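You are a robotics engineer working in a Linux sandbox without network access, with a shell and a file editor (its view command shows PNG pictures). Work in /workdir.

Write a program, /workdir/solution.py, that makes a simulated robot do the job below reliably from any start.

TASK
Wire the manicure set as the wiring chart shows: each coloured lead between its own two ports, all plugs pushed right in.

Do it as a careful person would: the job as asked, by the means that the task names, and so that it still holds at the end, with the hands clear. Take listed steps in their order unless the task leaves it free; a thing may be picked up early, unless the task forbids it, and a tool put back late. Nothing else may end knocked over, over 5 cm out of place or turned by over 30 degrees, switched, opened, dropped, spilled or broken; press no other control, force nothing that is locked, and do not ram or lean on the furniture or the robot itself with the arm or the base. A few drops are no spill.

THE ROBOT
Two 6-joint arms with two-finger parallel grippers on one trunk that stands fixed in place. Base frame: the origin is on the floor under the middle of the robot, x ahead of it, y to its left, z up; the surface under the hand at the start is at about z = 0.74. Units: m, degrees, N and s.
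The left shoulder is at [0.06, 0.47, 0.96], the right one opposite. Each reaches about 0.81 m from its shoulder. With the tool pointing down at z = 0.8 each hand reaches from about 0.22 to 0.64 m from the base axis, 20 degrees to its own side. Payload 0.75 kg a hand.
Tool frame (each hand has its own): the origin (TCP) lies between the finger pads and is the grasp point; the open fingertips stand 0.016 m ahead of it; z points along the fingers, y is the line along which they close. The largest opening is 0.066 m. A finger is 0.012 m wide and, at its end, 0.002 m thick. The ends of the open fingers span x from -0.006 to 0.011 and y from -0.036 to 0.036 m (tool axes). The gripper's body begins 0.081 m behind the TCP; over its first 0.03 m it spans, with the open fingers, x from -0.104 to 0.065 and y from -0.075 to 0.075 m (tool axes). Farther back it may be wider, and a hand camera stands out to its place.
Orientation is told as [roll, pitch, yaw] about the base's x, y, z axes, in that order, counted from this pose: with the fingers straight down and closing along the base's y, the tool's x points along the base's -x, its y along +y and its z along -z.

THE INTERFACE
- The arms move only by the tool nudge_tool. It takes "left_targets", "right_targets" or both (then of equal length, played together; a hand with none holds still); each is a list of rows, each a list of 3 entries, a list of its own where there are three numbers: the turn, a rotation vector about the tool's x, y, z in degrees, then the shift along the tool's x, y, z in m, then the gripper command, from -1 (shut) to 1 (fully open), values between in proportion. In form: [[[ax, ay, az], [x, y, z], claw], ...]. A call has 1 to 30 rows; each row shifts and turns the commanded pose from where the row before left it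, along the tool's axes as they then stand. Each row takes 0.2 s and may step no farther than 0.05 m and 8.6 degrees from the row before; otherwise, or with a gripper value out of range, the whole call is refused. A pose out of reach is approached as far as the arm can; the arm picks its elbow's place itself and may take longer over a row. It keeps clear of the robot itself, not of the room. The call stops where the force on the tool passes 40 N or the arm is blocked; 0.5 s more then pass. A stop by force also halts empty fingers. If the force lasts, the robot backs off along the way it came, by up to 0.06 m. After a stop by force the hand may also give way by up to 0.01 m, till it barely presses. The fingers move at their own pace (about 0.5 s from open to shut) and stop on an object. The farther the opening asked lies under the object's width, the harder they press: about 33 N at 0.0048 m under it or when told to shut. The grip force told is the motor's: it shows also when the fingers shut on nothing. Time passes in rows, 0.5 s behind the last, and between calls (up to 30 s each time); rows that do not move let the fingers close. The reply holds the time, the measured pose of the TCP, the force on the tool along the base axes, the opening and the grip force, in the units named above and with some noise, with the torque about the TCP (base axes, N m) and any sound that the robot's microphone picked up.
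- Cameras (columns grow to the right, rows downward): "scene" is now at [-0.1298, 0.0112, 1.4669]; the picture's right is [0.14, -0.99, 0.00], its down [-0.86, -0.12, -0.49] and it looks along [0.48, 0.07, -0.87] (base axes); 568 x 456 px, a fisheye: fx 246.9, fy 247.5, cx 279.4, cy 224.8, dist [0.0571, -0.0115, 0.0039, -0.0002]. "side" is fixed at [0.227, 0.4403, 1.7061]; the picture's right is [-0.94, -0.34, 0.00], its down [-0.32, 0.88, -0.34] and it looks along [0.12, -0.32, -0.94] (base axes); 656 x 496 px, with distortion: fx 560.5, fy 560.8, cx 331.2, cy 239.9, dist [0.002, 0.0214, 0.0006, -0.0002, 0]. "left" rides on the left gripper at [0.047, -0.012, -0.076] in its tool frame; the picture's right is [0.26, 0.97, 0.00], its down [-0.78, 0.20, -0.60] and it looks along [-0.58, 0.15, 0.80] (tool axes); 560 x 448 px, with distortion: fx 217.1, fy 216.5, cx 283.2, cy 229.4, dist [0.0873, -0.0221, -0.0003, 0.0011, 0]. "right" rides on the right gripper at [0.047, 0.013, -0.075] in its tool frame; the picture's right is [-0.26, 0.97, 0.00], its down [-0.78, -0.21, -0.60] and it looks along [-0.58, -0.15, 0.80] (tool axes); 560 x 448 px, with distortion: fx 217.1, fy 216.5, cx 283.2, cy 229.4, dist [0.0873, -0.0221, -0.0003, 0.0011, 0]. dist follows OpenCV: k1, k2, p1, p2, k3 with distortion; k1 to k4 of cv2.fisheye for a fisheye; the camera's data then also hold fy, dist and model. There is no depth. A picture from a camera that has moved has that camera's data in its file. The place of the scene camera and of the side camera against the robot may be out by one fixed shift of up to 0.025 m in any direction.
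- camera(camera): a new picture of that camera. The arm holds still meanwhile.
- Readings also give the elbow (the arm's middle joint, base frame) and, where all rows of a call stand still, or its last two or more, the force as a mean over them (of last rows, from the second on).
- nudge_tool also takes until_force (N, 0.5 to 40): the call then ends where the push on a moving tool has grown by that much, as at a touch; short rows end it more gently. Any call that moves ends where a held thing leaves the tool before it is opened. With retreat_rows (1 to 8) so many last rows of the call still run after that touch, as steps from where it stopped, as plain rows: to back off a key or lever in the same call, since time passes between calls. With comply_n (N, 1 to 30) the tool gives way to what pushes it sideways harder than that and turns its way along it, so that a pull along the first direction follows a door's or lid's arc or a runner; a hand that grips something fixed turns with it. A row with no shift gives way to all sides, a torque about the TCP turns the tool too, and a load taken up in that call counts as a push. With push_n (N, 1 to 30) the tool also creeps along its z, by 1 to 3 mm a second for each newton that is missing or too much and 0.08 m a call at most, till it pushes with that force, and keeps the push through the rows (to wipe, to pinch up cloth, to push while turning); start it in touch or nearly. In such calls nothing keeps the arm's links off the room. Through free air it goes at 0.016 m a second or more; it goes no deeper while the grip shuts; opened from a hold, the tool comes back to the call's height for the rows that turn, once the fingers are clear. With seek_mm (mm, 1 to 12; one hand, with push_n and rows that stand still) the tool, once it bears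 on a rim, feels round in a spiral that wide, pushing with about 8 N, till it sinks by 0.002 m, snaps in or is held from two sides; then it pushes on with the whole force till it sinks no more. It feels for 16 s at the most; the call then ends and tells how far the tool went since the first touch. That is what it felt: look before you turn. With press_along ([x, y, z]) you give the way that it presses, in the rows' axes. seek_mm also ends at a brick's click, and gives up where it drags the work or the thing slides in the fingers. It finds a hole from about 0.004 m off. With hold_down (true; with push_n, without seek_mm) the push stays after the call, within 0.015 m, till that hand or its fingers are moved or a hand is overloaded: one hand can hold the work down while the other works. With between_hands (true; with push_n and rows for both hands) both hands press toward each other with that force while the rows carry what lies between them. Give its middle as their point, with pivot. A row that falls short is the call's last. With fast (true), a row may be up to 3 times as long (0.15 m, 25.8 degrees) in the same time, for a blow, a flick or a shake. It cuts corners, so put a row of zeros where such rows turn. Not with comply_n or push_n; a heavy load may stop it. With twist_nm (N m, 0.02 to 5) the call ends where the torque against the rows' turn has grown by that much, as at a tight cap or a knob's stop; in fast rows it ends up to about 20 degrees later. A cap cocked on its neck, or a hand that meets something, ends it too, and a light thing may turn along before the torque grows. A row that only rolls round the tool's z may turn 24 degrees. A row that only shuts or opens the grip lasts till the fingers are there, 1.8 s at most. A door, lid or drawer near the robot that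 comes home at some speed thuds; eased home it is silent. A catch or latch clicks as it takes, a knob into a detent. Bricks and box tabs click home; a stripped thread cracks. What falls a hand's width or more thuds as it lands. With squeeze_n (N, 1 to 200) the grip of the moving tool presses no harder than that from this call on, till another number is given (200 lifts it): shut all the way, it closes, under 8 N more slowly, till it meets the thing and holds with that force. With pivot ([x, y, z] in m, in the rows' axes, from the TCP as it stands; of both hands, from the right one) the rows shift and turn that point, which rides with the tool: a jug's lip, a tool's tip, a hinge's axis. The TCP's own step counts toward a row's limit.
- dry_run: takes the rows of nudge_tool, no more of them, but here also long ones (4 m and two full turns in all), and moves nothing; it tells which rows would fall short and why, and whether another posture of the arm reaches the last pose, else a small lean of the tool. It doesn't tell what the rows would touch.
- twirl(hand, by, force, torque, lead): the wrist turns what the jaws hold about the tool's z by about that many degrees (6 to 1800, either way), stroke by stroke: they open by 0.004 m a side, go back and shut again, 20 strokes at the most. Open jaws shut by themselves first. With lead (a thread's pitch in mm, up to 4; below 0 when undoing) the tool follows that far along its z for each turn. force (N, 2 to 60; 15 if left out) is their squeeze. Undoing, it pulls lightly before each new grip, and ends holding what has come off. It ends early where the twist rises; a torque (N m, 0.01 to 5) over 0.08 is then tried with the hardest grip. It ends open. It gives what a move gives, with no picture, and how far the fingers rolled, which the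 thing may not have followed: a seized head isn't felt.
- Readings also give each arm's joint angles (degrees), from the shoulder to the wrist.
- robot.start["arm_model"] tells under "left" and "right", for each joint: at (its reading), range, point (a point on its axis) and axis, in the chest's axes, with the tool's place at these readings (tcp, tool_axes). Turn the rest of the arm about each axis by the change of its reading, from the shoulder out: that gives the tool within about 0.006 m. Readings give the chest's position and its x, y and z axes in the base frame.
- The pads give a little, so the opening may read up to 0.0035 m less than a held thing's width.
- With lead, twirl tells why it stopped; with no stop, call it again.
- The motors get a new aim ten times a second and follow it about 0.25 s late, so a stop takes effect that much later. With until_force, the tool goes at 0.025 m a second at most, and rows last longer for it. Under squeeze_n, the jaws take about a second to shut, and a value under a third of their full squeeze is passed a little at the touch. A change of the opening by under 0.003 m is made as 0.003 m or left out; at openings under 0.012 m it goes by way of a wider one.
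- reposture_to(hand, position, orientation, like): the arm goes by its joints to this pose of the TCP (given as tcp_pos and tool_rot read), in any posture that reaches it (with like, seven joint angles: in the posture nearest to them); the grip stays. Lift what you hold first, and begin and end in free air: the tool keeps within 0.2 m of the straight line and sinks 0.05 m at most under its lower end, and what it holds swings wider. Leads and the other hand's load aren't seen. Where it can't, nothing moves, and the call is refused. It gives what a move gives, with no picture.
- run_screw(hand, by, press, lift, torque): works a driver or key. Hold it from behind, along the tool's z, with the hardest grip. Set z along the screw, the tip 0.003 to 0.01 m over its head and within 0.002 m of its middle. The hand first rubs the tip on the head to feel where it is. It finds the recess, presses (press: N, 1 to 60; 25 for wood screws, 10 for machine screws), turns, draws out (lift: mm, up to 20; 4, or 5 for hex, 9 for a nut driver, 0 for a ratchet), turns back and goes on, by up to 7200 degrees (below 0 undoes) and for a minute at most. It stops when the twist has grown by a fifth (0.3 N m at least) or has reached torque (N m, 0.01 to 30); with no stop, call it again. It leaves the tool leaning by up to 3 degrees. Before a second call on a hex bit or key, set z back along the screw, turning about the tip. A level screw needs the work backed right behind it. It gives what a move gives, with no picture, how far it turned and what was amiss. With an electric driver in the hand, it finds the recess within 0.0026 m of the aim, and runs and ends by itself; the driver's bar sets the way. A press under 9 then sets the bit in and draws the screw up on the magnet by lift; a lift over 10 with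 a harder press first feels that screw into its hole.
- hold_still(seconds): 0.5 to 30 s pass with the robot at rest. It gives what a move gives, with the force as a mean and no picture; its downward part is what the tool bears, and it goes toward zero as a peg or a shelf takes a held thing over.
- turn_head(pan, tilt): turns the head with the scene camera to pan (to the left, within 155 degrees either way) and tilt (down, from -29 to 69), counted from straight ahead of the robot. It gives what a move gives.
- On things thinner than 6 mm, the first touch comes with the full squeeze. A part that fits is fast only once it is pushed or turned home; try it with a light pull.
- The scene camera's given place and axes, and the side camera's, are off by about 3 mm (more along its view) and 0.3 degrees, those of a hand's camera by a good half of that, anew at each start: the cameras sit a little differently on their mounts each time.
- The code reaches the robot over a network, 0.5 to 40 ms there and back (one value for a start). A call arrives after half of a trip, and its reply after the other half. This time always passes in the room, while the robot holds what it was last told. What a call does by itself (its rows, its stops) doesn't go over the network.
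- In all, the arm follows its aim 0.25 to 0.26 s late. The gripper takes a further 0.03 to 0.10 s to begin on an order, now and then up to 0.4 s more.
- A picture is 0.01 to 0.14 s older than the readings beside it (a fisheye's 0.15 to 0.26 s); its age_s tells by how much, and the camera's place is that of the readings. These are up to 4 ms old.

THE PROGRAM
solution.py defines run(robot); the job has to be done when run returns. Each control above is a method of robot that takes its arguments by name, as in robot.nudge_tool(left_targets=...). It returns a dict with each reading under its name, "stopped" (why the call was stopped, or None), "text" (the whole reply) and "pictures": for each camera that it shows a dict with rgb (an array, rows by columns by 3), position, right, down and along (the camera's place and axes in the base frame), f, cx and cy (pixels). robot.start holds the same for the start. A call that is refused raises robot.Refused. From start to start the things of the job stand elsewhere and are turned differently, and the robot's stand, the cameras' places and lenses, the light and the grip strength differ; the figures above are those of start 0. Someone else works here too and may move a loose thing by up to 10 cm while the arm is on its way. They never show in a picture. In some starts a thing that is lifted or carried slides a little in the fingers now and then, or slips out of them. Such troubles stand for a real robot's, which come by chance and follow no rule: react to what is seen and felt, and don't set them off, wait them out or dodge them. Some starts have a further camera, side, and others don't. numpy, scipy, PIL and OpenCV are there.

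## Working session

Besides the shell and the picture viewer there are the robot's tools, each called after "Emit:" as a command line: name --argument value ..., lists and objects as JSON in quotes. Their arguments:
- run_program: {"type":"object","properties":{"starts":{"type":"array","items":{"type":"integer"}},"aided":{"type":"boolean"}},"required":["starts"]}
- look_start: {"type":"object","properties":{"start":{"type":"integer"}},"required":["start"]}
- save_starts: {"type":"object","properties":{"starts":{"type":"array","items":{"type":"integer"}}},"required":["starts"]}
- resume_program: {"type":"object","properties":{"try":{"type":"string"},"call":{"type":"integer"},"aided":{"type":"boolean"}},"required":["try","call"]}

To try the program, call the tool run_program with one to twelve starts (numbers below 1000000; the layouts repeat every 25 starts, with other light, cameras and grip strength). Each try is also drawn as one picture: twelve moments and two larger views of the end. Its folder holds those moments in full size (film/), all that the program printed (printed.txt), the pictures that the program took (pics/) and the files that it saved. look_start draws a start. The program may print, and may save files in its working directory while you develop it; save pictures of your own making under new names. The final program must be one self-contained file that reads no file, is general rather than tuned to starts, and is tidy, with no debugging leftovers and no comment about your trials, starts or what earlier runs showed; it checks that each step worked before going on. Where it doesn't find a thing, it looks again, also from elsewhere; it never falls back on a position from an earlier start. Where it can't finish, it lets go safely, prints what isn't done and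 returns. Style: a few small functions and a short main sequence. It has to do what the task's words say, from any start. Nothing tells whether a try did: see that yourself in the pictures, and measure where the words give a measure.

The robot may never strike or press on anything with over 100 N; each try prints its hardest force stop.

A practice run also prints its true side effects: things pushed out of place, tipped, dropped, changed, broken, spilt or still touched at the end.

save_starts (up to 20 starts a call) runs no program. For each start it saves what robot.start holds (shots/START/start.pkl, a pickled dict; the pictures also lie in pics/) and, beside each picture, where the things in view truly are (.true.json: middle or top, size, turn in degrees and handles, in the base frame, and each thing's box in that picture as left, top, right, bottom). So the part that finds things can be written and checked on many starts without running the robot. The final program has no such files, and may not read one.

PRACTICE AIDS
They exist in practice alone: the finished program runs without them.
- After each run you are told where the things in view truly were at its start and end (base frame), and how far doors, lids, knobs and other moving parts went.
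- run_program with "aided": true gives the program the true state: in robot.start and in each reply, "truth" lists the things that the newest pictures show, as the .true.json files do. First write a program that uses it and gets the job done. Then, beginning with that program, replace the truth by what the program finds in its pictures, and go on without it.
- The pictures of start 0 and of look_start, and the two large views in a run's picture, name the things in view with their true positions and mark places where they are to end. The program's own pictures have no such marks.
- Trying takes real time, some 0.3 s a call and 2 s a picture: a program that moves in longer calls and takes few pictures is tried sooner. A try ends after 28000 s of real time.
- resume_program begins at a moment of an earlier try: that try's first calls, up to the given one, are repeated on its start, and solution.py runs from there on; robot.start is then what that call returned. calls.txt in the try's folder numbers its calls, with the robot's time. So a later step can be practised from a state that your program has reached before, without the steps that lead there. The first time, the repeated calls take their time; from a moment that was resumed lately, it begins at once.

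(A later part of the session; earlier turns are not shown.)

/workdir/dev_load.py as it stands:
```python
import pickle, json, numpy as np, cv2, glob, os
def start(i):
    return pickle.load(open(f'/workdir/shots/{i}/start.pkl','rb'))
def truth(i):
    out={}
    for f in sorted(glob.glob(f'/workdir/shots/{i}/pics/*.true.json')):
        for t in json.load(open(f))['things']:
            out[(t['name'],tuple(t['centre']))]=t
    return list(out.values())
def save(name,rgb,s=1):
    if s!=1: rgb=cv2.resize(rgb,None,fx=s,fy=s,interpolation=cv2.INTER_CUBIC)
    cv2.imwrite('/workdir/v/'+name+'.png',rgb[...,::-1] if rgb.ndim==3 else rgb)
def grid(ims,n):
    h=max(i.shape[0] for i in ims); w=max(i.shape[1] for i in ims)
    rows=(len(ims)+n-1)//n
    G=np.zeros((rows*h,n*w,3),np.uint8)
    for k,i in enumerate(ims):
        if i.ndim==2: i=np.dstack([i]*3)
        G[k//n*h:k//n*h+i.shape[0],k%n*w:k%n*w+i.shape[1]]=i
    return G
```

View /workdir/v/g1.png

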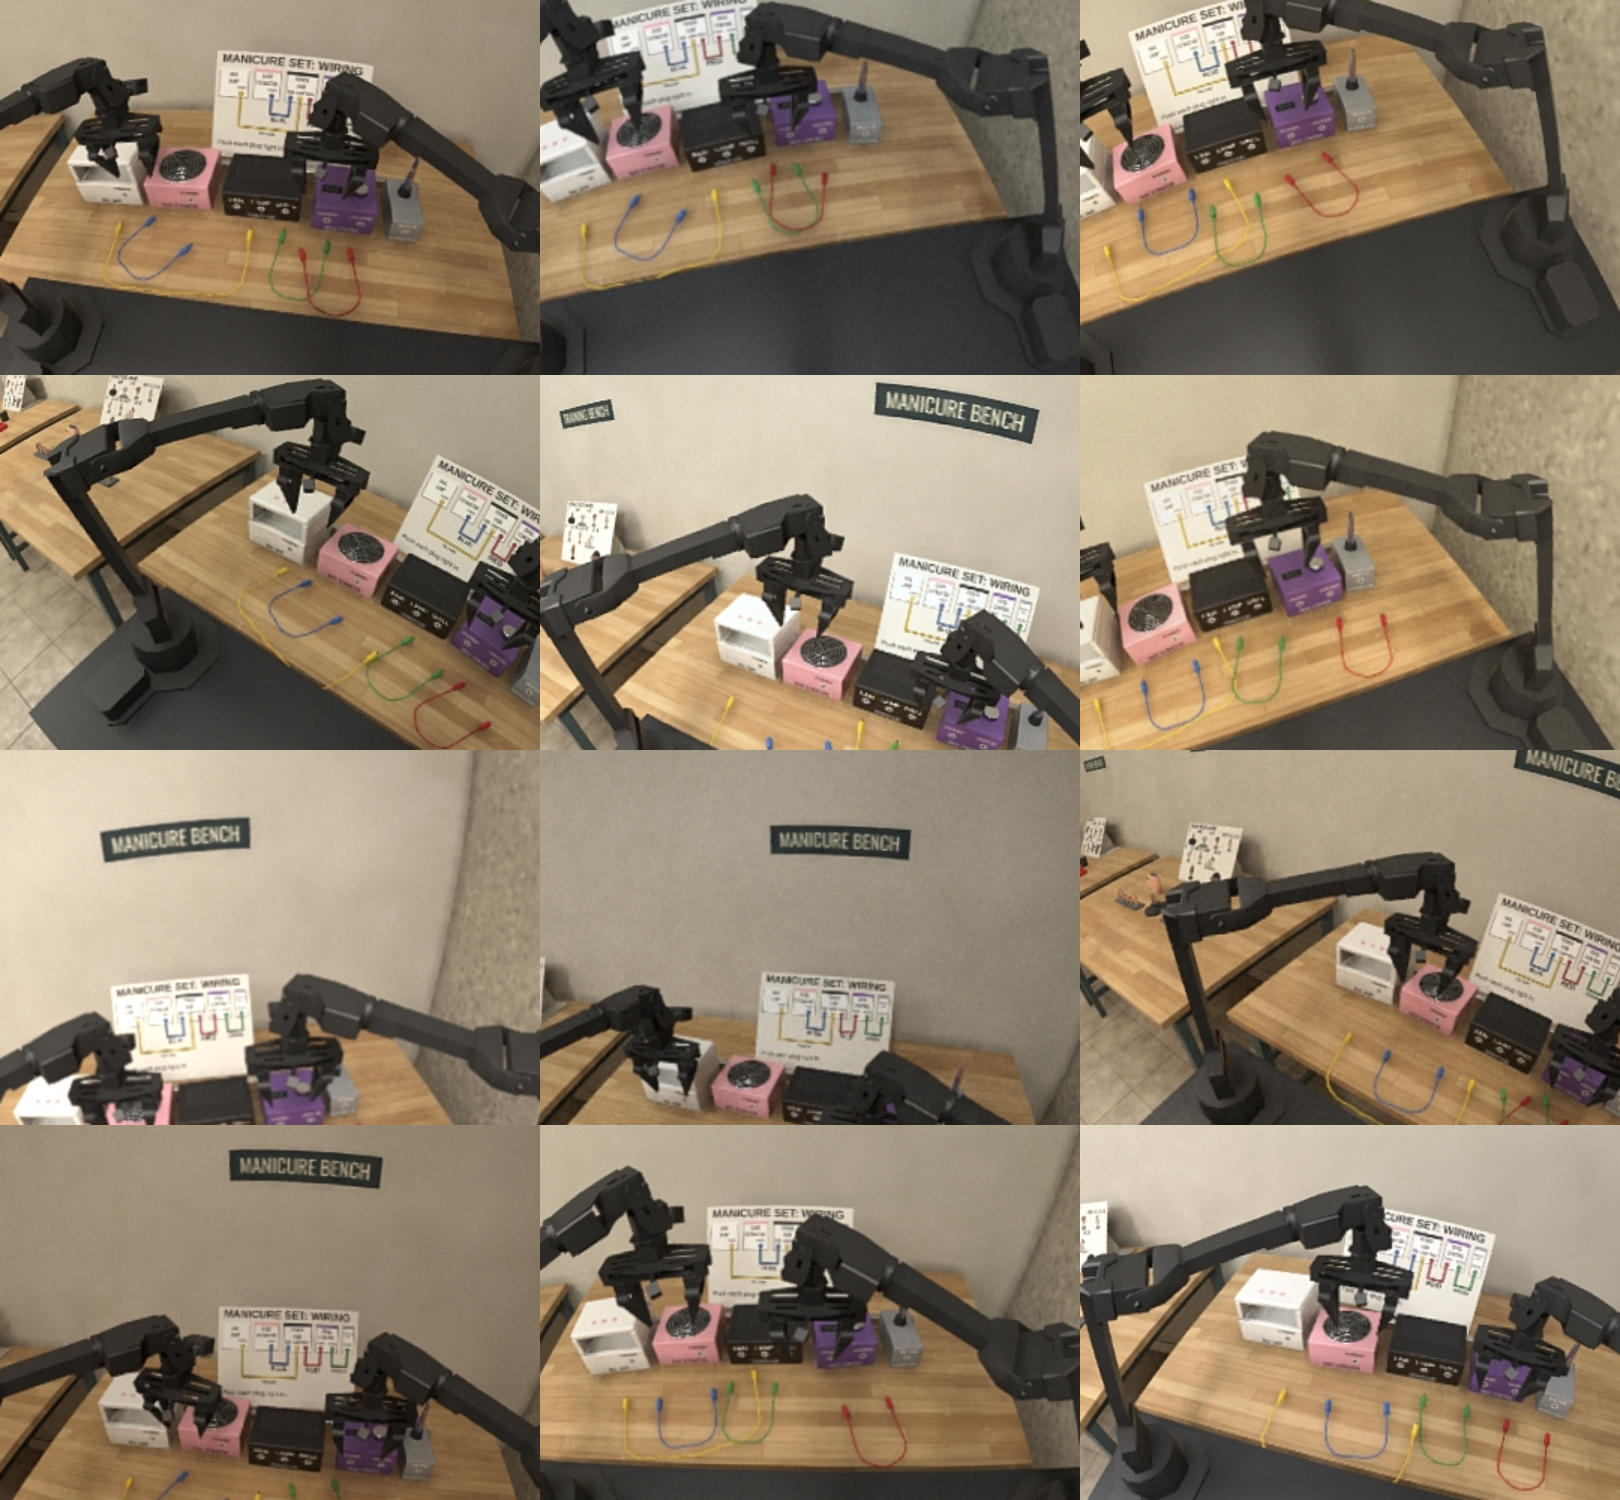

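View /workdir/v/g2.png

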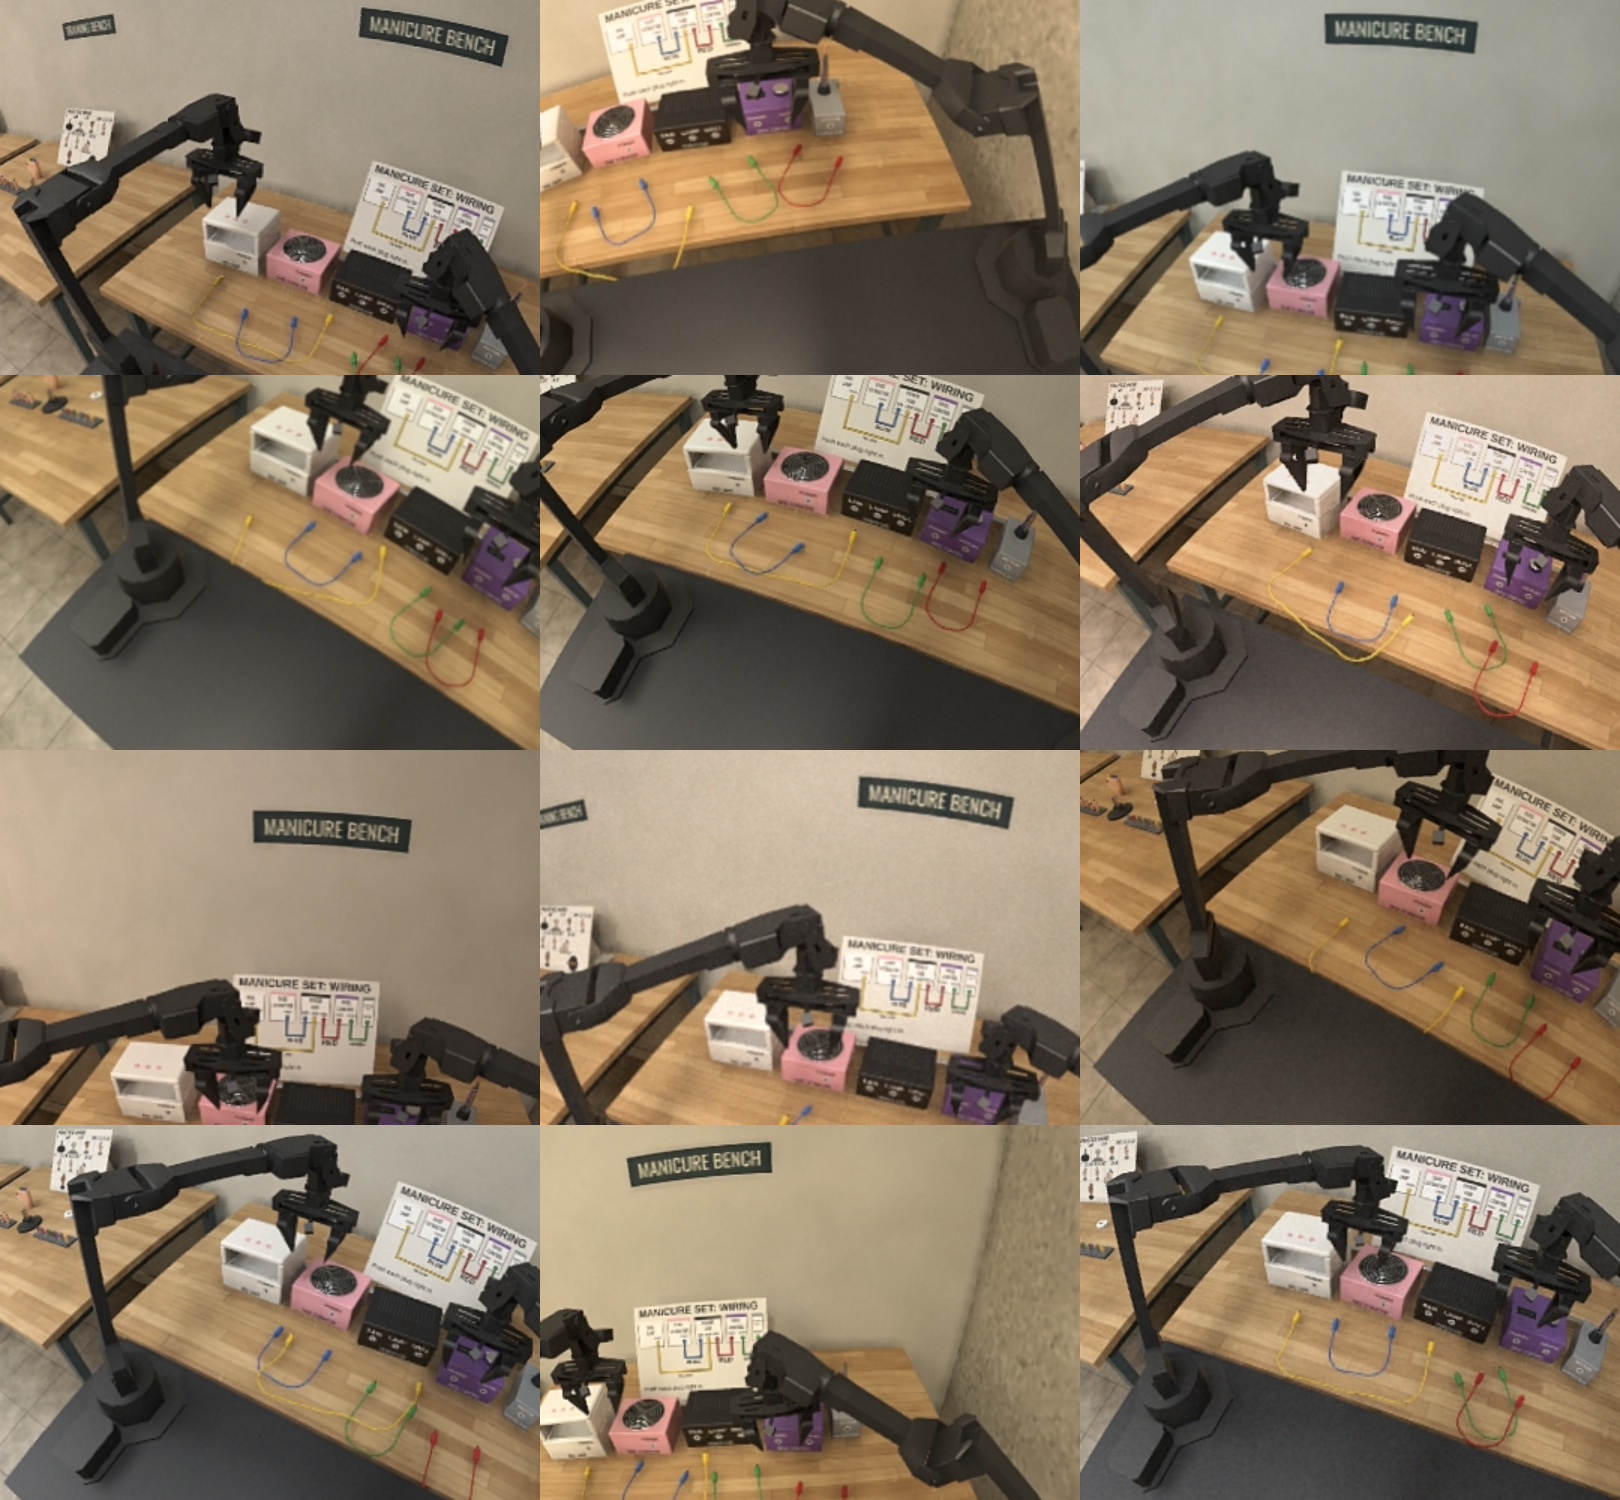

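```bash
cd /workdir; python3 -c "
from dev_load import *
save('g1',grid([start(i)['pictures']['right']['rgb'][::-1,::-1] for i in range(1,10)],3))
save('g2',grid([start(i)['pictures']['side']['rgb'] for i in range(1,7)],3))
print([('side' in start(i)['pictures']) for i in range(25)])
for i in range(25):
    s=start(i); p=s['pictures']; print(i,p['left']['f'],p['left']['cx'],p['left']['cy'],p['right']['f'],p['right']['cx'],p['scene']['f'],p['side']['position'],p['side']['f'])
"
```

```text
[True, True, True, True, True, True, True, True, True, True, True, True, True, True, True, True, True, True, True, True, True, True, True, True, True]
0 217.1 283.2 229.4 217.1 283.2 246.9 [0.227  0.4403 1.7061] 560.5
1 217.1 283.2 229.4 217.1 283.2 246.9 [0.1638 0.583  1.5887] 541.8
2 217.1 283.2 229.4 217.1 283.2 246.9 [0.3039 0.2247 1.7612] 543.2
3 217.1 283.2 229.4 217.1 283.2 246.9 [-0.0193  0.1643  2.043 ] 676.9
4 217.1 283.2 229.4 217.1 283.2 246.9 [0.2099 0.1505 1.8149] 427.8
5 217.1 283.2 229.4 217.1 283.2 246.9 [-0.287   1.4717  2.3106] 676.9
6 217.1 283.2 229.4 217.1 283.2 246.9 [0.1234 0.1754 2.1077] 664.1
7 217.1 283.2 229.4 217.1 283.2 246.9 [ 0.2912 -0.1267  1.7161] 503.8
8 217.1 283.2 229.4 217.1 283.2 246.9 [0.3342 0.2089 1.7662] 488.5
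9 217.1 283.2 229.4 217.1 283.2 246.9 [ 0.1601 -0.1762  2.1083] 625.9
10 217.1 283.2 229.4 217.1 283.2 246.9 [ 0.3129 -0.1793  1.7155] 576.4
11 217.1 283.2 229.4 217.1 283.2 246.9 [ 0.2807 -0.0808  1.7797] 447.4
12 217.1 283.2 229.4 217.1 283.2 246.9 [0.215  0.4278 2.0962] 667.6
13 217.1 283.2 229.4 217.1 283.2 246.9 [ 0.3293 -0.0192  1.7553] 473.2
14 217.1 283.2 229.4 217.1 283.2 246.9 [0.1336 0.8271 1.3852] 529.8
15 217.1 283.2 229.4 217.1 283.2 246.9 [ 0.2755 -0.2337  1.7309] 511.9
16 217.1 283.2 229.4 217.1 283.2 246.9 [0.1764 0.4323 2.0727] 676.9
17 217.1 283.2 229.4 217.1 283.2 246.9 [ 0.3819 -0.1683  1.731 ] 547.3
18 217.1 283.2 229.4 217.1 283.2 246.9 [0.2134 0.0148 1.7886] 491.4
19 217.1 283.2 229.4 217.1 283.2 246.9 [0.2902 0.0706 1.7962] 467.2
20 217.1 283.2 229.4 217.1 283.2 246.9 [ 0.1556 -0.4374  1.5582] 562.0
21 217.1 283.2 229.4 217.1 283.2 246.9 [0.1753 0.76   1.3474] 594.7
22 217.1 283.2 229.4 217.1 283.2 246.9 [ 0.312  -0.3108  1.6139] 569.1
23 217.1 283.2 229.4 217.1 283.2 246.9 [ 0.2517 -0.6849  1.3875] 595.2
24 217.1 283.2 229.4 217.1 283.2 246.9 [0.2861 0.3734 1.7537] 546.5
```

View /workdir/v/g1.png

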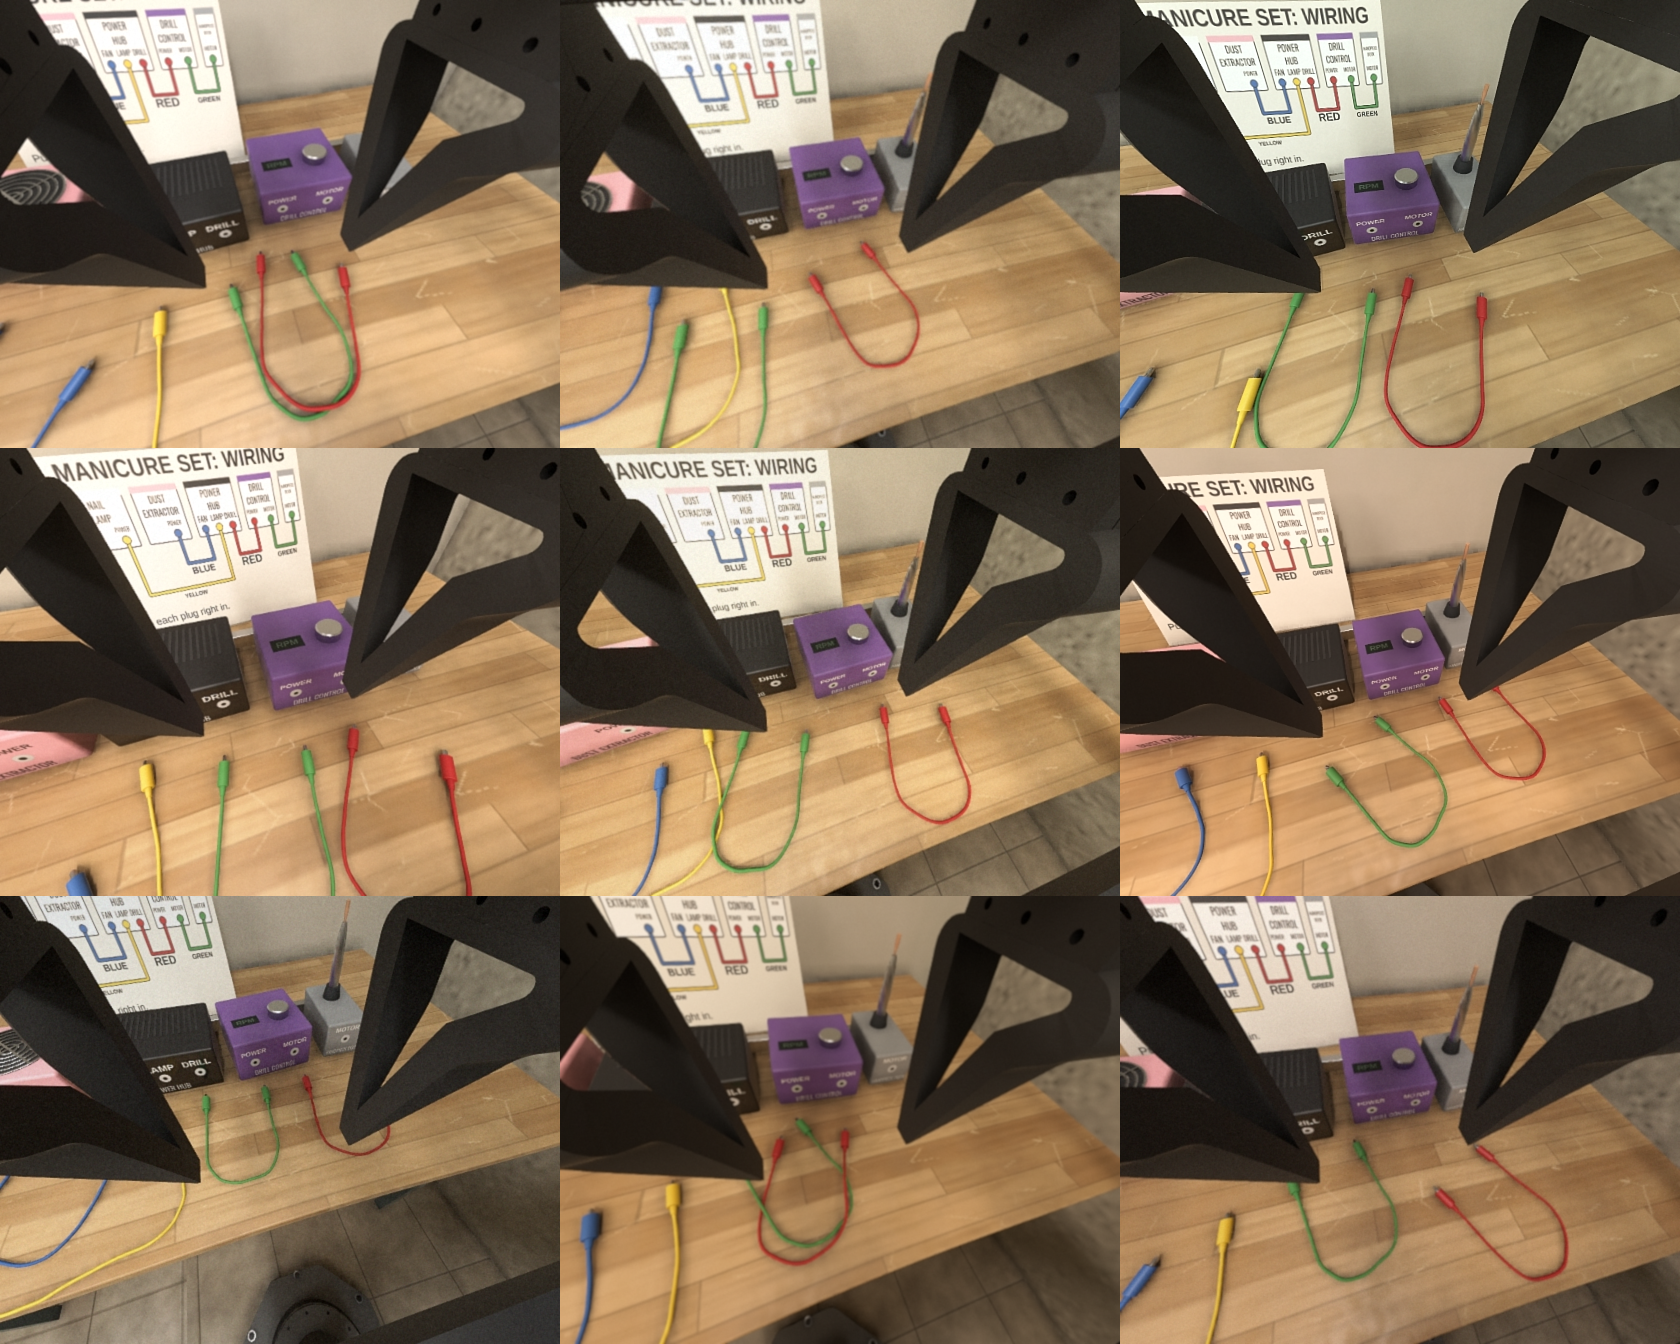

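View /workdir/v/g2.png

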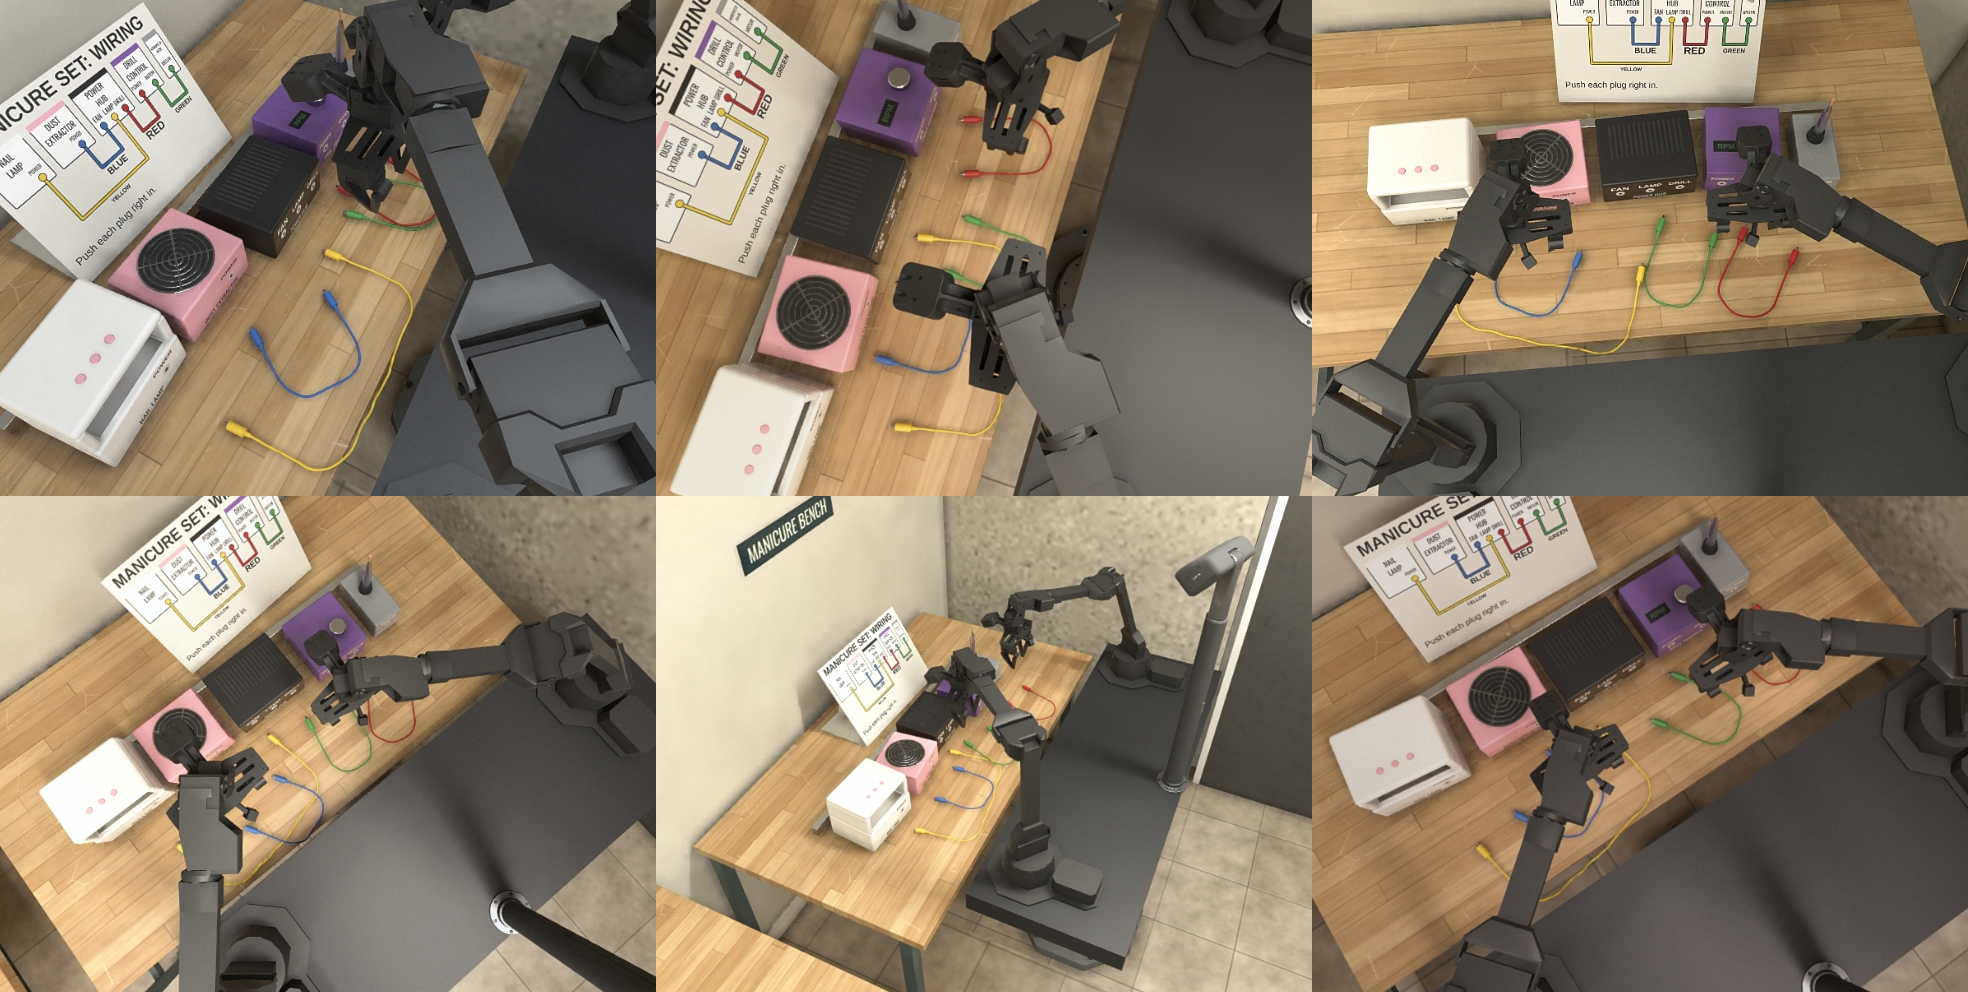

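```bash
cd /workdir; cat > solution.py <<'E'
import numpy as np, pickle, time, os
from scipy.spatial.transform import Rotation as Rot
R0=np.diag([-1.,1,-1])
def rot(r,p,y): return Rot.from_euler('xyz',[r,p,y],degrees=True).as_matrix()@R0
LOG=[]
def run(robot):
    print(os.getcwd(), [a for a in dir(robot) if not a.startswith('_')])
    st={'r':robot.start}
    cmd={h:(np.array(robot.start[h+'_tcp_pos']),rot(*robot.start[h+'_tool_rot'])) for h in('left','right')}
    def go(h,p,R,g=1,**kw):
        p0,Ra=cmd[h]; p=np.array(p,float)
        rv=Rot.from_matrix(Ra.T@R).as_rotvec(degrees=True)
        n=int(max(1,np.ceil(np.linalg.norm(p-p0)/.03),np.ceil(np.linalg.norm(rv)/6)))
        rows=[];Rc=Ra
        for i in range(n):
            rows.append([(rv/n).tolist(),(Rc.T@(p-p0)/n).tolist(),g]); Rc=Rc@Rot.from_rotvec(rv/n,degrees=True).as_matrix()
        t=time.time()
        r=robot.nudge_tool(**{h+'_targets':rows},**kw)
        cmd[h]=(p,R)
        print(h,'cmd',p.round(4),Rot.from_matrix(R@R0).as_euler('xyz',degrees=True).round(1),'got',r[h+'_tcp_pos'],r[h+'_tool_rot'],r[h+'_contact_force'],r['stopped'],r['t'],list(r['pictures']),round(time.time()-t,2))
        LOG.append(r); return r
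    def cam(c):
        t=time.time(); r=robot.camera(camera=c); LOG.append(r); print('cam',c,r.get('t'),time.time()-t); return r
    r=robot.turn_head(pan=0,tilt=48); print(r['text']); LOG.append(r); print(list(r['pictures']))
    r=go('right',[.30,-.1,.90],rot(0,0,0)); print(r['text'])
    r=cam('right'); print(r['text'], r.keys())
    go('right',[.30,-.1,.90],rot(0,0,0))
    go('right',[.30,-.1,.90],rot(0,0,0))
    for i in range(6): go('right',[.30,-.1+.001*(i+1),.90],rot(0,0,0))
    for i in range(6): go('right',[.30,-.094,.90+.001*(i+1)],rot(0,0,0))
    go('right',[.385,-.104,.80],rot(0,0,0)); cam('right')
    go('right',[.385,-.104,.78],rot(0,-30,15)); cam('right')
    go('right',[.42,-.10,.79],rot(0,-30,0)); cam('right')
    go('right',[.42,-.22,.79],rot(0,-30,0)); cam('right')
    go('right',[.35,-.22,.85],rot(0,-30,0)); cam('right')
    go('left',[.35,.33,.85],rot(0,-30,0)); cam('left')
    go('left',[.42,.12,.79],rot(0,-30,0)); cam('left')
    go('left',[.42,.31,.79],rot(0,-30,0)); cam('left')
    go('left',[.40,.52,.79],rot(0,-30,0)); cam('left')
    cam('scene');cam('side')
    pickle.dump(LOG,open('log.pkl','wb'))
E
```

```text
(no output)
```

Emit:
run_program --starts '[0]' --aided true

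```text
start 0: the program ran to its end; ended at 28 s after 37 calls; force stops 0; side effects: none; picture: runs/003_start0/film.png
truly, at the start (base frame, m): yellow lead middle [0.272, 0.302, 0.742]; yellow plug middle [0.393, 0.478, 0.747], turned -87.0 degrees; yellow plug middle [0.41, 0.139, 0.747], turned -87.0 degrees; blue lead middle [0.311, 0.393, 0.743]; blue plug middle [0.425, 0.401, 0.747], turned -124.0 degrees; blue plug middle [0.348, 0.285, 0.747], turned -124.0 degrees; green lead middle [0.311, 0.019, 0.743]; green plug middle [0.417, 0.061, 0.747], turned -97.0 degrees; green plug middle [0.402, -0.048, 0.747], turned -97.0 degrees; red lead middle [0.284, -0.07, 0.744]; red plug middle [0.371, 0.008, 0.747], turned -75.0 degrees; red plug middle [0.389, -0.104, 0.747], turned -75.0 degrees; drill control middle [0.534, -0.078, 0.79], turned -89.0 degrees; power hub middle [0.545, 0.121, 0.783], turned -90.0 degrees; dust extractor middle [0.554, 0.336, 0.784], turned -89.0 degrees; handpiece dock middle [0.53, -0.226, 0.848], turned -86.0 degrees
truly, at the end (base frame, m): yellow lead middle [0.272, 0.302, 0.742]; yellow plug middle [0.393, 0.478, 0.747], turned -87.0 degrees; yellow plug middle [0.41, 0.139, 0.747], turned -87.0 degrees; blue lead middle [0.311, 0.393, 0.743]; blue plug middle [0.425, 0.401, 0.747], turned -124.0 degrees; blue plug middle [0.348, 0.285, 0.747], turned -124.0 degrees; green lead middle [0.311, 0.019, 0.743]; green plug middle [0.417, 0.061, 0.747], turned -97.0 degrees; green plug middle [0.402, -0.048, 0.747], turned -97.0 degrees; red lead middle [0.284, -0.07, 0.744]; red plug middle [0.371, 0.008, 0.747], turned -75.0 degrees; red plug middle [0.389, -0.104, 0.747], turned -75.0 degrees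; nail lamp middle [0.555, 0.535, 0.816], turned -90.0 degrees; handpiece dock middle [0.53, -0.226, 0.848], turned -86.0 degrees; dust extractor middle [0.554, 0.336, 0.784], turned -89.0 degrees; drill control middle [0.534, -0.078, 0.79], turned -89.0 degrees
] got [0.2994, -0.0978, 0.8953] [-0.6, 0.4, 0.2] [-3.3, -5.8, -5.2] None 7.9 [] 0.21
right cmd [ 0.3   -0.094  0.9  ] [0. 0. 0.] got [0.2995, -0.0965, 0.8971] [-0.4, 0.3, 0.2] [-3.3, -6.7, -4.7] None 8.6 [] 0.21
right cmd [ 0.3   -0.094  0.901] [0. 0. 0.] got [0.2998, -0.096, 0.8977] [-0.4, 0.3, 0.2] [-4.0, -7.4, -5.2] None 9.4 [] 0.2
right cmd [ 0.3   -0.094  0.902] [0. 0. 0.] got [0.2996, -0.0958, 0.8985] [-0.4, 0.3, 0.2] [-4.0, -7.4, -5.1] None 10.1 [] 0.21
right cmd [ 0.3   -0.094  0.903] [0. 0. 0.] got [0.2993, -0.0962, 0.8987] [-0.5, 0.4, 0.2] [-2.0, -4.4, -4.7] None 10.8 [] 0.21
right cmd [ 0.3   -0.094  0.904] [0. 0. 0.] got [0.2995, -0.0959, 0.8997] [-0.5, 0.4, 0.2] [-3.0, -5.3, -5.9] None 11.6 [] 0.39
right cmd [ 0.3   -0.094  0.905] [0. 0. 0.] got [0.2995, -0.096, 0.9] [-0.6, 0.4, 0.2] [-2.7, -5.4, -6.2] None 12.3 [] 0.21
right cmd [ 0.3   -0.094  0.906] [0. 0. 0.] got [0.2995, -0.096, 0.9004] [-0.6, 0.5, 0.2] [-3.0, -5.2, -5.6] None 13.0 [] 0.21
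right cmd [ 0.385 -0.104  0.8  ] [0. 0. 0.] got [0.3835, -0.1045, 0.8059] [0.2, 0.1, 0.1] [-10.6, -11.2, 2.4] None 14.6 [] 0.42
cam right None 0.47234511375427246
right cmd [ 0.385 -0.104  0.78 ] [  0. -30.  15.] got [0.3849, -0.106, 0.7703] [-0.8, -29.1, 14.6] [8.1, 11.6, -8.9] None 16.3 [] 0.47
cam right None 0.6710760593414307
right cmd [ 0.42 -0.1   0.79] [  0. -30.   0.] got [0.4185, -0.0984, 0.7959] [0.8, -30.5, 0.2] [-8.5, -11.4, 3.5] None 17.5 [] 0.32
cam right None 0.41553616523742676
right cmd [ 0.42 -0.22  0.79] [  0. -30.   0.] got [0.4181, -0.2178, 0.783] [-0.2, -29.4, 0.0] [8.0, 9.1, -7.7] None 18.9 [] 0.39
cam right None 0.3818027973175049
right cmd [ 0.35 -0.22  0.85] [  0. -30.   0.] got [0.3515, -0.219, 0.846] [0.2, -29.8, -0.3] [8.1, 8.2, -8.0] None 20.2 [] 0.36
cam right None 0.3893606662750244
left cmd [0.35 0.33 0.85] [  0. -30.   0.] got [0.3539, 0.331, 0.8561] [-0.5, -30.5, 1.4] [0.6, 0.0, 4.7] None 22.0 [] 0.57
cam left None 0.6608033180236816
left cmd [0.42 0.12 0.79] [  0. -30.   0.] got [0.42, 0.123, 0.7913] [0.2, -30.2, 0.2] [-7.0, 10.2, 3.7] None 24.2 [] 0.53
cam left None 0.47107887268066406
left cmd [0.42 0.31 0.79] [  0. -30.   0.] got [0.4184, 0.3088, 0.7825] [0.9, -29.1, -0.1] [8.7, -6.0, -7.8] None 26.2 [] 0.48
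cam left None 0.45356106758117676
left cmd [0.4  0.52 0.79] [  0. -30.   0.] got [0.4043, 0.4713, 0.7847] [0.5, -29.1, -0.1] [7.1, -2.1, -9.9] None 28.3 [] 0.56
cam left None 0.6674356460571289
cam scene None 0.4697287082672119
cam side None 0.5265340805053711
```

```bash
cd /workdir; ls -R runs/003_start0 | head -60; head -90 runs/003_start0/printed.txt; head runs/003_start0/calls.txt
```

```text
runs/003_start0:
calls.txt
film
film.png
log.pkl
pics
printed.txt
solution.py

runs/003_start0/film:
00_0s.png
01_6s.png
02_6s.png
03_11s.png
04_16s.png
05_16s.png
06_22s.png
07_22s.png
08_28s.png
09_28s.png
10_28s.png
11_28s.png

runs/003_start0/pics:
000_left.json
000_left.png
000_right.json
000_right.png
000_scene.json
000_scene.png
000_side.json
000_side.png
003_right.json
003_right.png
021_right.json
021_right.png
024_right.json
024_right.png
026_right.json
026_right.png
028_right.json
028_right.png
030_right.json
030_right.png
033_left.json
033_left.png
035_left.json
035_left.png
037_left.json
037_left.png
040_left.json
040_left.png
041_scene.json
041_scene.png
042_side.json
042_side.png
/workdir/runs/003_start0 ['Refused', 'start']
t: 1.2
left_tcp_pos: [0.3272, 0.332, 1.0208]
left_tool_rot: [0.2, 0.4, 0.0]
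left_contact_force: [-2.5, 0.8, -1.6]
left_wrist_torque: [0.03, -0.12, 0.03]
left_opening: 0.066
left_gripper_force: 0.1
left_joint angles: [27.3, -10.1, 0.0, 108.8, 0.0, 81.8, 27.2]
left_elbow: [0.0649, 0.467, 1.2658]
right_tcp_pos: [0.3531, -0.0205, 0.9855]
right_tool_rot: [-0.7, 0.5, 0.1]
right_contact_force: [2.1, 3.8, 1.4]
right_wrist_torque: [0.13, -0.02, -0.02]
right_opening: 0.066
right_gripper_force: 0.0
right_joint angles: [56.9, 41.1, 0.0, 41.6, 0.0, 98.2, 56.7]
right_elbow: [0.192, -0.2669, 1.1471]
chest position: [-0.0001, -0.0001, 0.96]
chest axes: [[1.0, 0.0, 0.0], [0.0, 1.0, 0.0], [0.0, 0.0, 1.0]]
head pan, tilt: [0.1, 48.0]
[]
right cmd [ 0.3 -0.1  0.9] [0. 0. 0.] got [0.3006, -0.1005, 0.8926] [-1.0, 0.7, 0.1] [10.7, 13.5, -2.3] None 2.7 [] 0.4
t: 2.7
left_tcp_pos: [0.3273, 0.332, 1.0209]
left_tool_rot: [0.2, 0.4, 0.0]
left_contact_force: [-3.5, 1.5, -2.1]
left_wrist_torque: [0.03, -0.11, 0.03]
left_opening: 0.066
left_gripper_force: 0.0
left_joint angles: [27.3, -10.1, 0.0, 108.8, 0.0, 81.8, 27.2]
left_elbow: [0.0649, 0.467, 1.2658]
right_tcp_pos: [0.3006, -0.1005, 0.8926]
right_tool_rot: [-1.0, 0.7, 0.1]
right_contact_force: [10.7, 13.5, -2.3]
right_wrist_torque: [-0.26, 0.03, 0.07]
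right_opening: 0.066
right_gripper_force: 0.0
right_joint angles: [56.9, 22.7, 0.0, 91.2, 0.1, 67.3, 56.7]
right_elbow: [0.1528, -0.327, 1.2138]
right joints allow a turn about the tool's z of: [110.0, -230.0]
chest position: [-0.0001, -0.0001, 0.96]
chest axes: [[1.0, 0.0, 0.0], [0.0, 1.0, 0.0], [0.0, 0.0, 1.0]]
head pan, tilt: [0.1, 48.0]
cam right None 0.5362801551818848
taken dict_keys(['stopped', 'text', 'taken', 'truth', 'pictures'])
right cmd [ 0.3 -0.1  0.9] [0. 0. 0.] got [0.3001, -0.1013, 0.8922] [-0.9, 0.6, 0.1] [10.4, 14.5, -1.7] None 3.5 [] 0.2
right cmd [ 0.3 -0.1  0.9] [0. 0. 0.] got [0.2999, -0.1013, 0.8923] [-0.9, 0.6, 0.1] [9.2, 14.1, -1.9] None 4.2 [] 0.2
right cmd [ 0.3   -0.099  0.9  ] [0. 0. 0.] got [0.2999, -0.1013, 0.8924] [-0.9, 0.6, 0.2] [3.0, 2.2, -4.5] None 5.0 [] 0.21
right cmd [ 0.3   -0.098  0.9  ] [0. 0. 0.] got [0.2997, -0.101, 0.8926] [-0.9, 0.6, 0.2] [-2.0, -2.9, -7.0] None 5.7 [] 0.21
right cmd [ 0.3   -0.097  0.9  ] [0. 0. 0.] got [0.2994, -0.1004, 0.8929] [-0.9, 0.6, 0.2] [-1.6, -3.7, -6.5] None 6.4 [] 0.41
right cmd [ 0.3   -0.096  0.9  ] [0. 0. 0.] got [0.2994, -0.0984, 0.8947] [-0.6, 0.4, 0.2] [-3.7, -5.1, -6.3] None 7.2 [] 0.2
right cmd [ 0.3   -0.095  0.9  ] [0. 0. 0.] got [0.2994, -0.0978, 0.8953] [-0.6, 0.4, 0.2] [-3.3, -5.8, -5.2] None 7.9 [] 0.21
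right cmd [ 0.3   -0.094  0.9  ] [0. 0. 0.] got [0.2995, -0.0965, 0.8971] [-0.4, 0.3, 0.2] [-3.3, -6.7, -4.7] None 8.6 [] 0.21
right cmd [ 0.3   -0.094  0.901] [0. 0. 0.] got [0.2998, -0.096, 0.8977] [-0.4, 0.3, 0.2] [-4.0, -7.4, -5.2] None 9.4 [] 0.2
right cmd [ 0.3   -0.094  0.902] [0. 0. 0.] got [0.2996, -0.0958, 0.8985] [-0.4, 0.3, 0.2] [-4.0, -7.4, -5.1] None 10.1 [] 0.21
right cmd [ 0.3   -0.094  0.903] [0. 0. 0.] got [0.2993, -0.0962, 0.8987] [-0.5, 0.4, 0.2] [-2.0, -4.4, -4.7] None 10.8 [] 0.21
right cmd [ 0.3   -0.094  0.904] [0. 0. 0.] got [0.2995, -0.0959, 0.8997] [-0.5, 0.4, 0.2] [-3.0, -5.3, -5.9] None 11.6 [] 0.39
right cmd [ 0.3   -0.094  0.905] [0. 0. 0.] got [0.2995, -0.096, 0.9] [-0.6, 0.4, 0.2] [-2.7, -5.4, -6.2] None 12.3 [] 0.21
right cmd [ 0.3   -0.094  0.906] [0. 0. 0.] got [0.2995, -0.096, 0.9004] [-0.6, 0.5, 0.2] [-3.0, -5.2, -5.6] None 13.0 [] 0.21
right cmd [ 0.385 -0.104  0.8  ] [0. 0. 0.] got [0.3835, -0.1045, 0.8059] [0.2, 0.1, 0.1] [-10.6, -11.2, 2.4] None 14.6 [] 0.42
cam right None 0.47234511375427246
right cmd [ 0.385 -0.104  0.78 ] [  0. -30.  15.] got [0.3849, -0.106, 0.7703] [-0.8, -29.1, 14.6] [8.1, 11.6, -8.9] None 16.3 [] 0.47
cam right None 0.6710760593414307
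right cmd [ 0.42 -0.1   0.79] [  0. -30.   0.] got [0.4185, -0.0984, 0.7959] [0.8, -30.5, 0.2] [-8.5, -11.4, 3.5] None 17.5 [] 0.32
cam right None 0.41553616523742676
right cmd [ 0.42 -0.22  0.79] [  0. -30.   0.] got [0.4181, -0.2178, 0.783] [-0.2, -29.4, 0.0] [8.0, 9.1, -7.7] None 18.9 [] 0.39
cam right None 0.3818027973175049
right cmd [ 0.35 -0.22  0.85] [  0. -30.   0.] got [0.3515, -0.219, 0.846] [0.2, -29.8, -0.3] [8.1, 8.2, -8.0] None 20.2 [] 0.36
cam right None 0.3893606662750244
left cmd [0.35 0.33 0.85] [  0. -30.   0.] got [0.3539, 0.331, 0.8561] [-0.5, -30.5, 1.4] [0.6, 0.0, 4.7] None 22.0 [] 0.57
cam left None 0.6608033180236816
left cmd [0.42 0.12 0.79] [  0. -30.   0.] got [0.42, 0.123, 0.7913] [0.2, -30.2, 0.2] [-7.0, 10.2, 3.7] None 24.2 [] 0.53
cam left None 0.47107887268066406
left cmd [0.42 0.31 0.79] [  0. -30.   0.] got [0.4184, 0.3088, 0.7825] [0.9, -29.1, -0.1] [8.7, -6.0, -7.8] None 26.2 [] 0.48
cam left None 0.45356106758117676
left cmd [0.4  0.52 0.79] [  0. -30.   0.] got [0.4043, 0.4713, 0.7847] [0.5, -29.1, -0.1] [7.1, -2.1, -9.9] None 28.3 [] 0.56
cam left None 0.6674356460571289
cam scene None 0.4697287082672119
cam side None 0.5265340805053711
1 1.2 s turn_head
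2 2.7 s nudge_tool
3 2.8 s camera
4 3.5 s nudge_tool
5 4.2 s nudge_tool
6 5.0 s nudge_tool
7 5.7 s nudge_tool
8 6.4 s nudge_tool
9 7.2 s nudge_tool
10 7.9 s nudge_tool
```

```bash
cd /workdir; python3 -c "
from dev_load import *
L=pickle.load(open('runs/003_start0/log.pkl','rb'))
ims=[p['rgb'][::-1,::-1] for r in L for c,p in r['pictures'].items() if c in('left','right')]
save('g1',grid(ims[1:],3))
"
```

```text
(no output)
```

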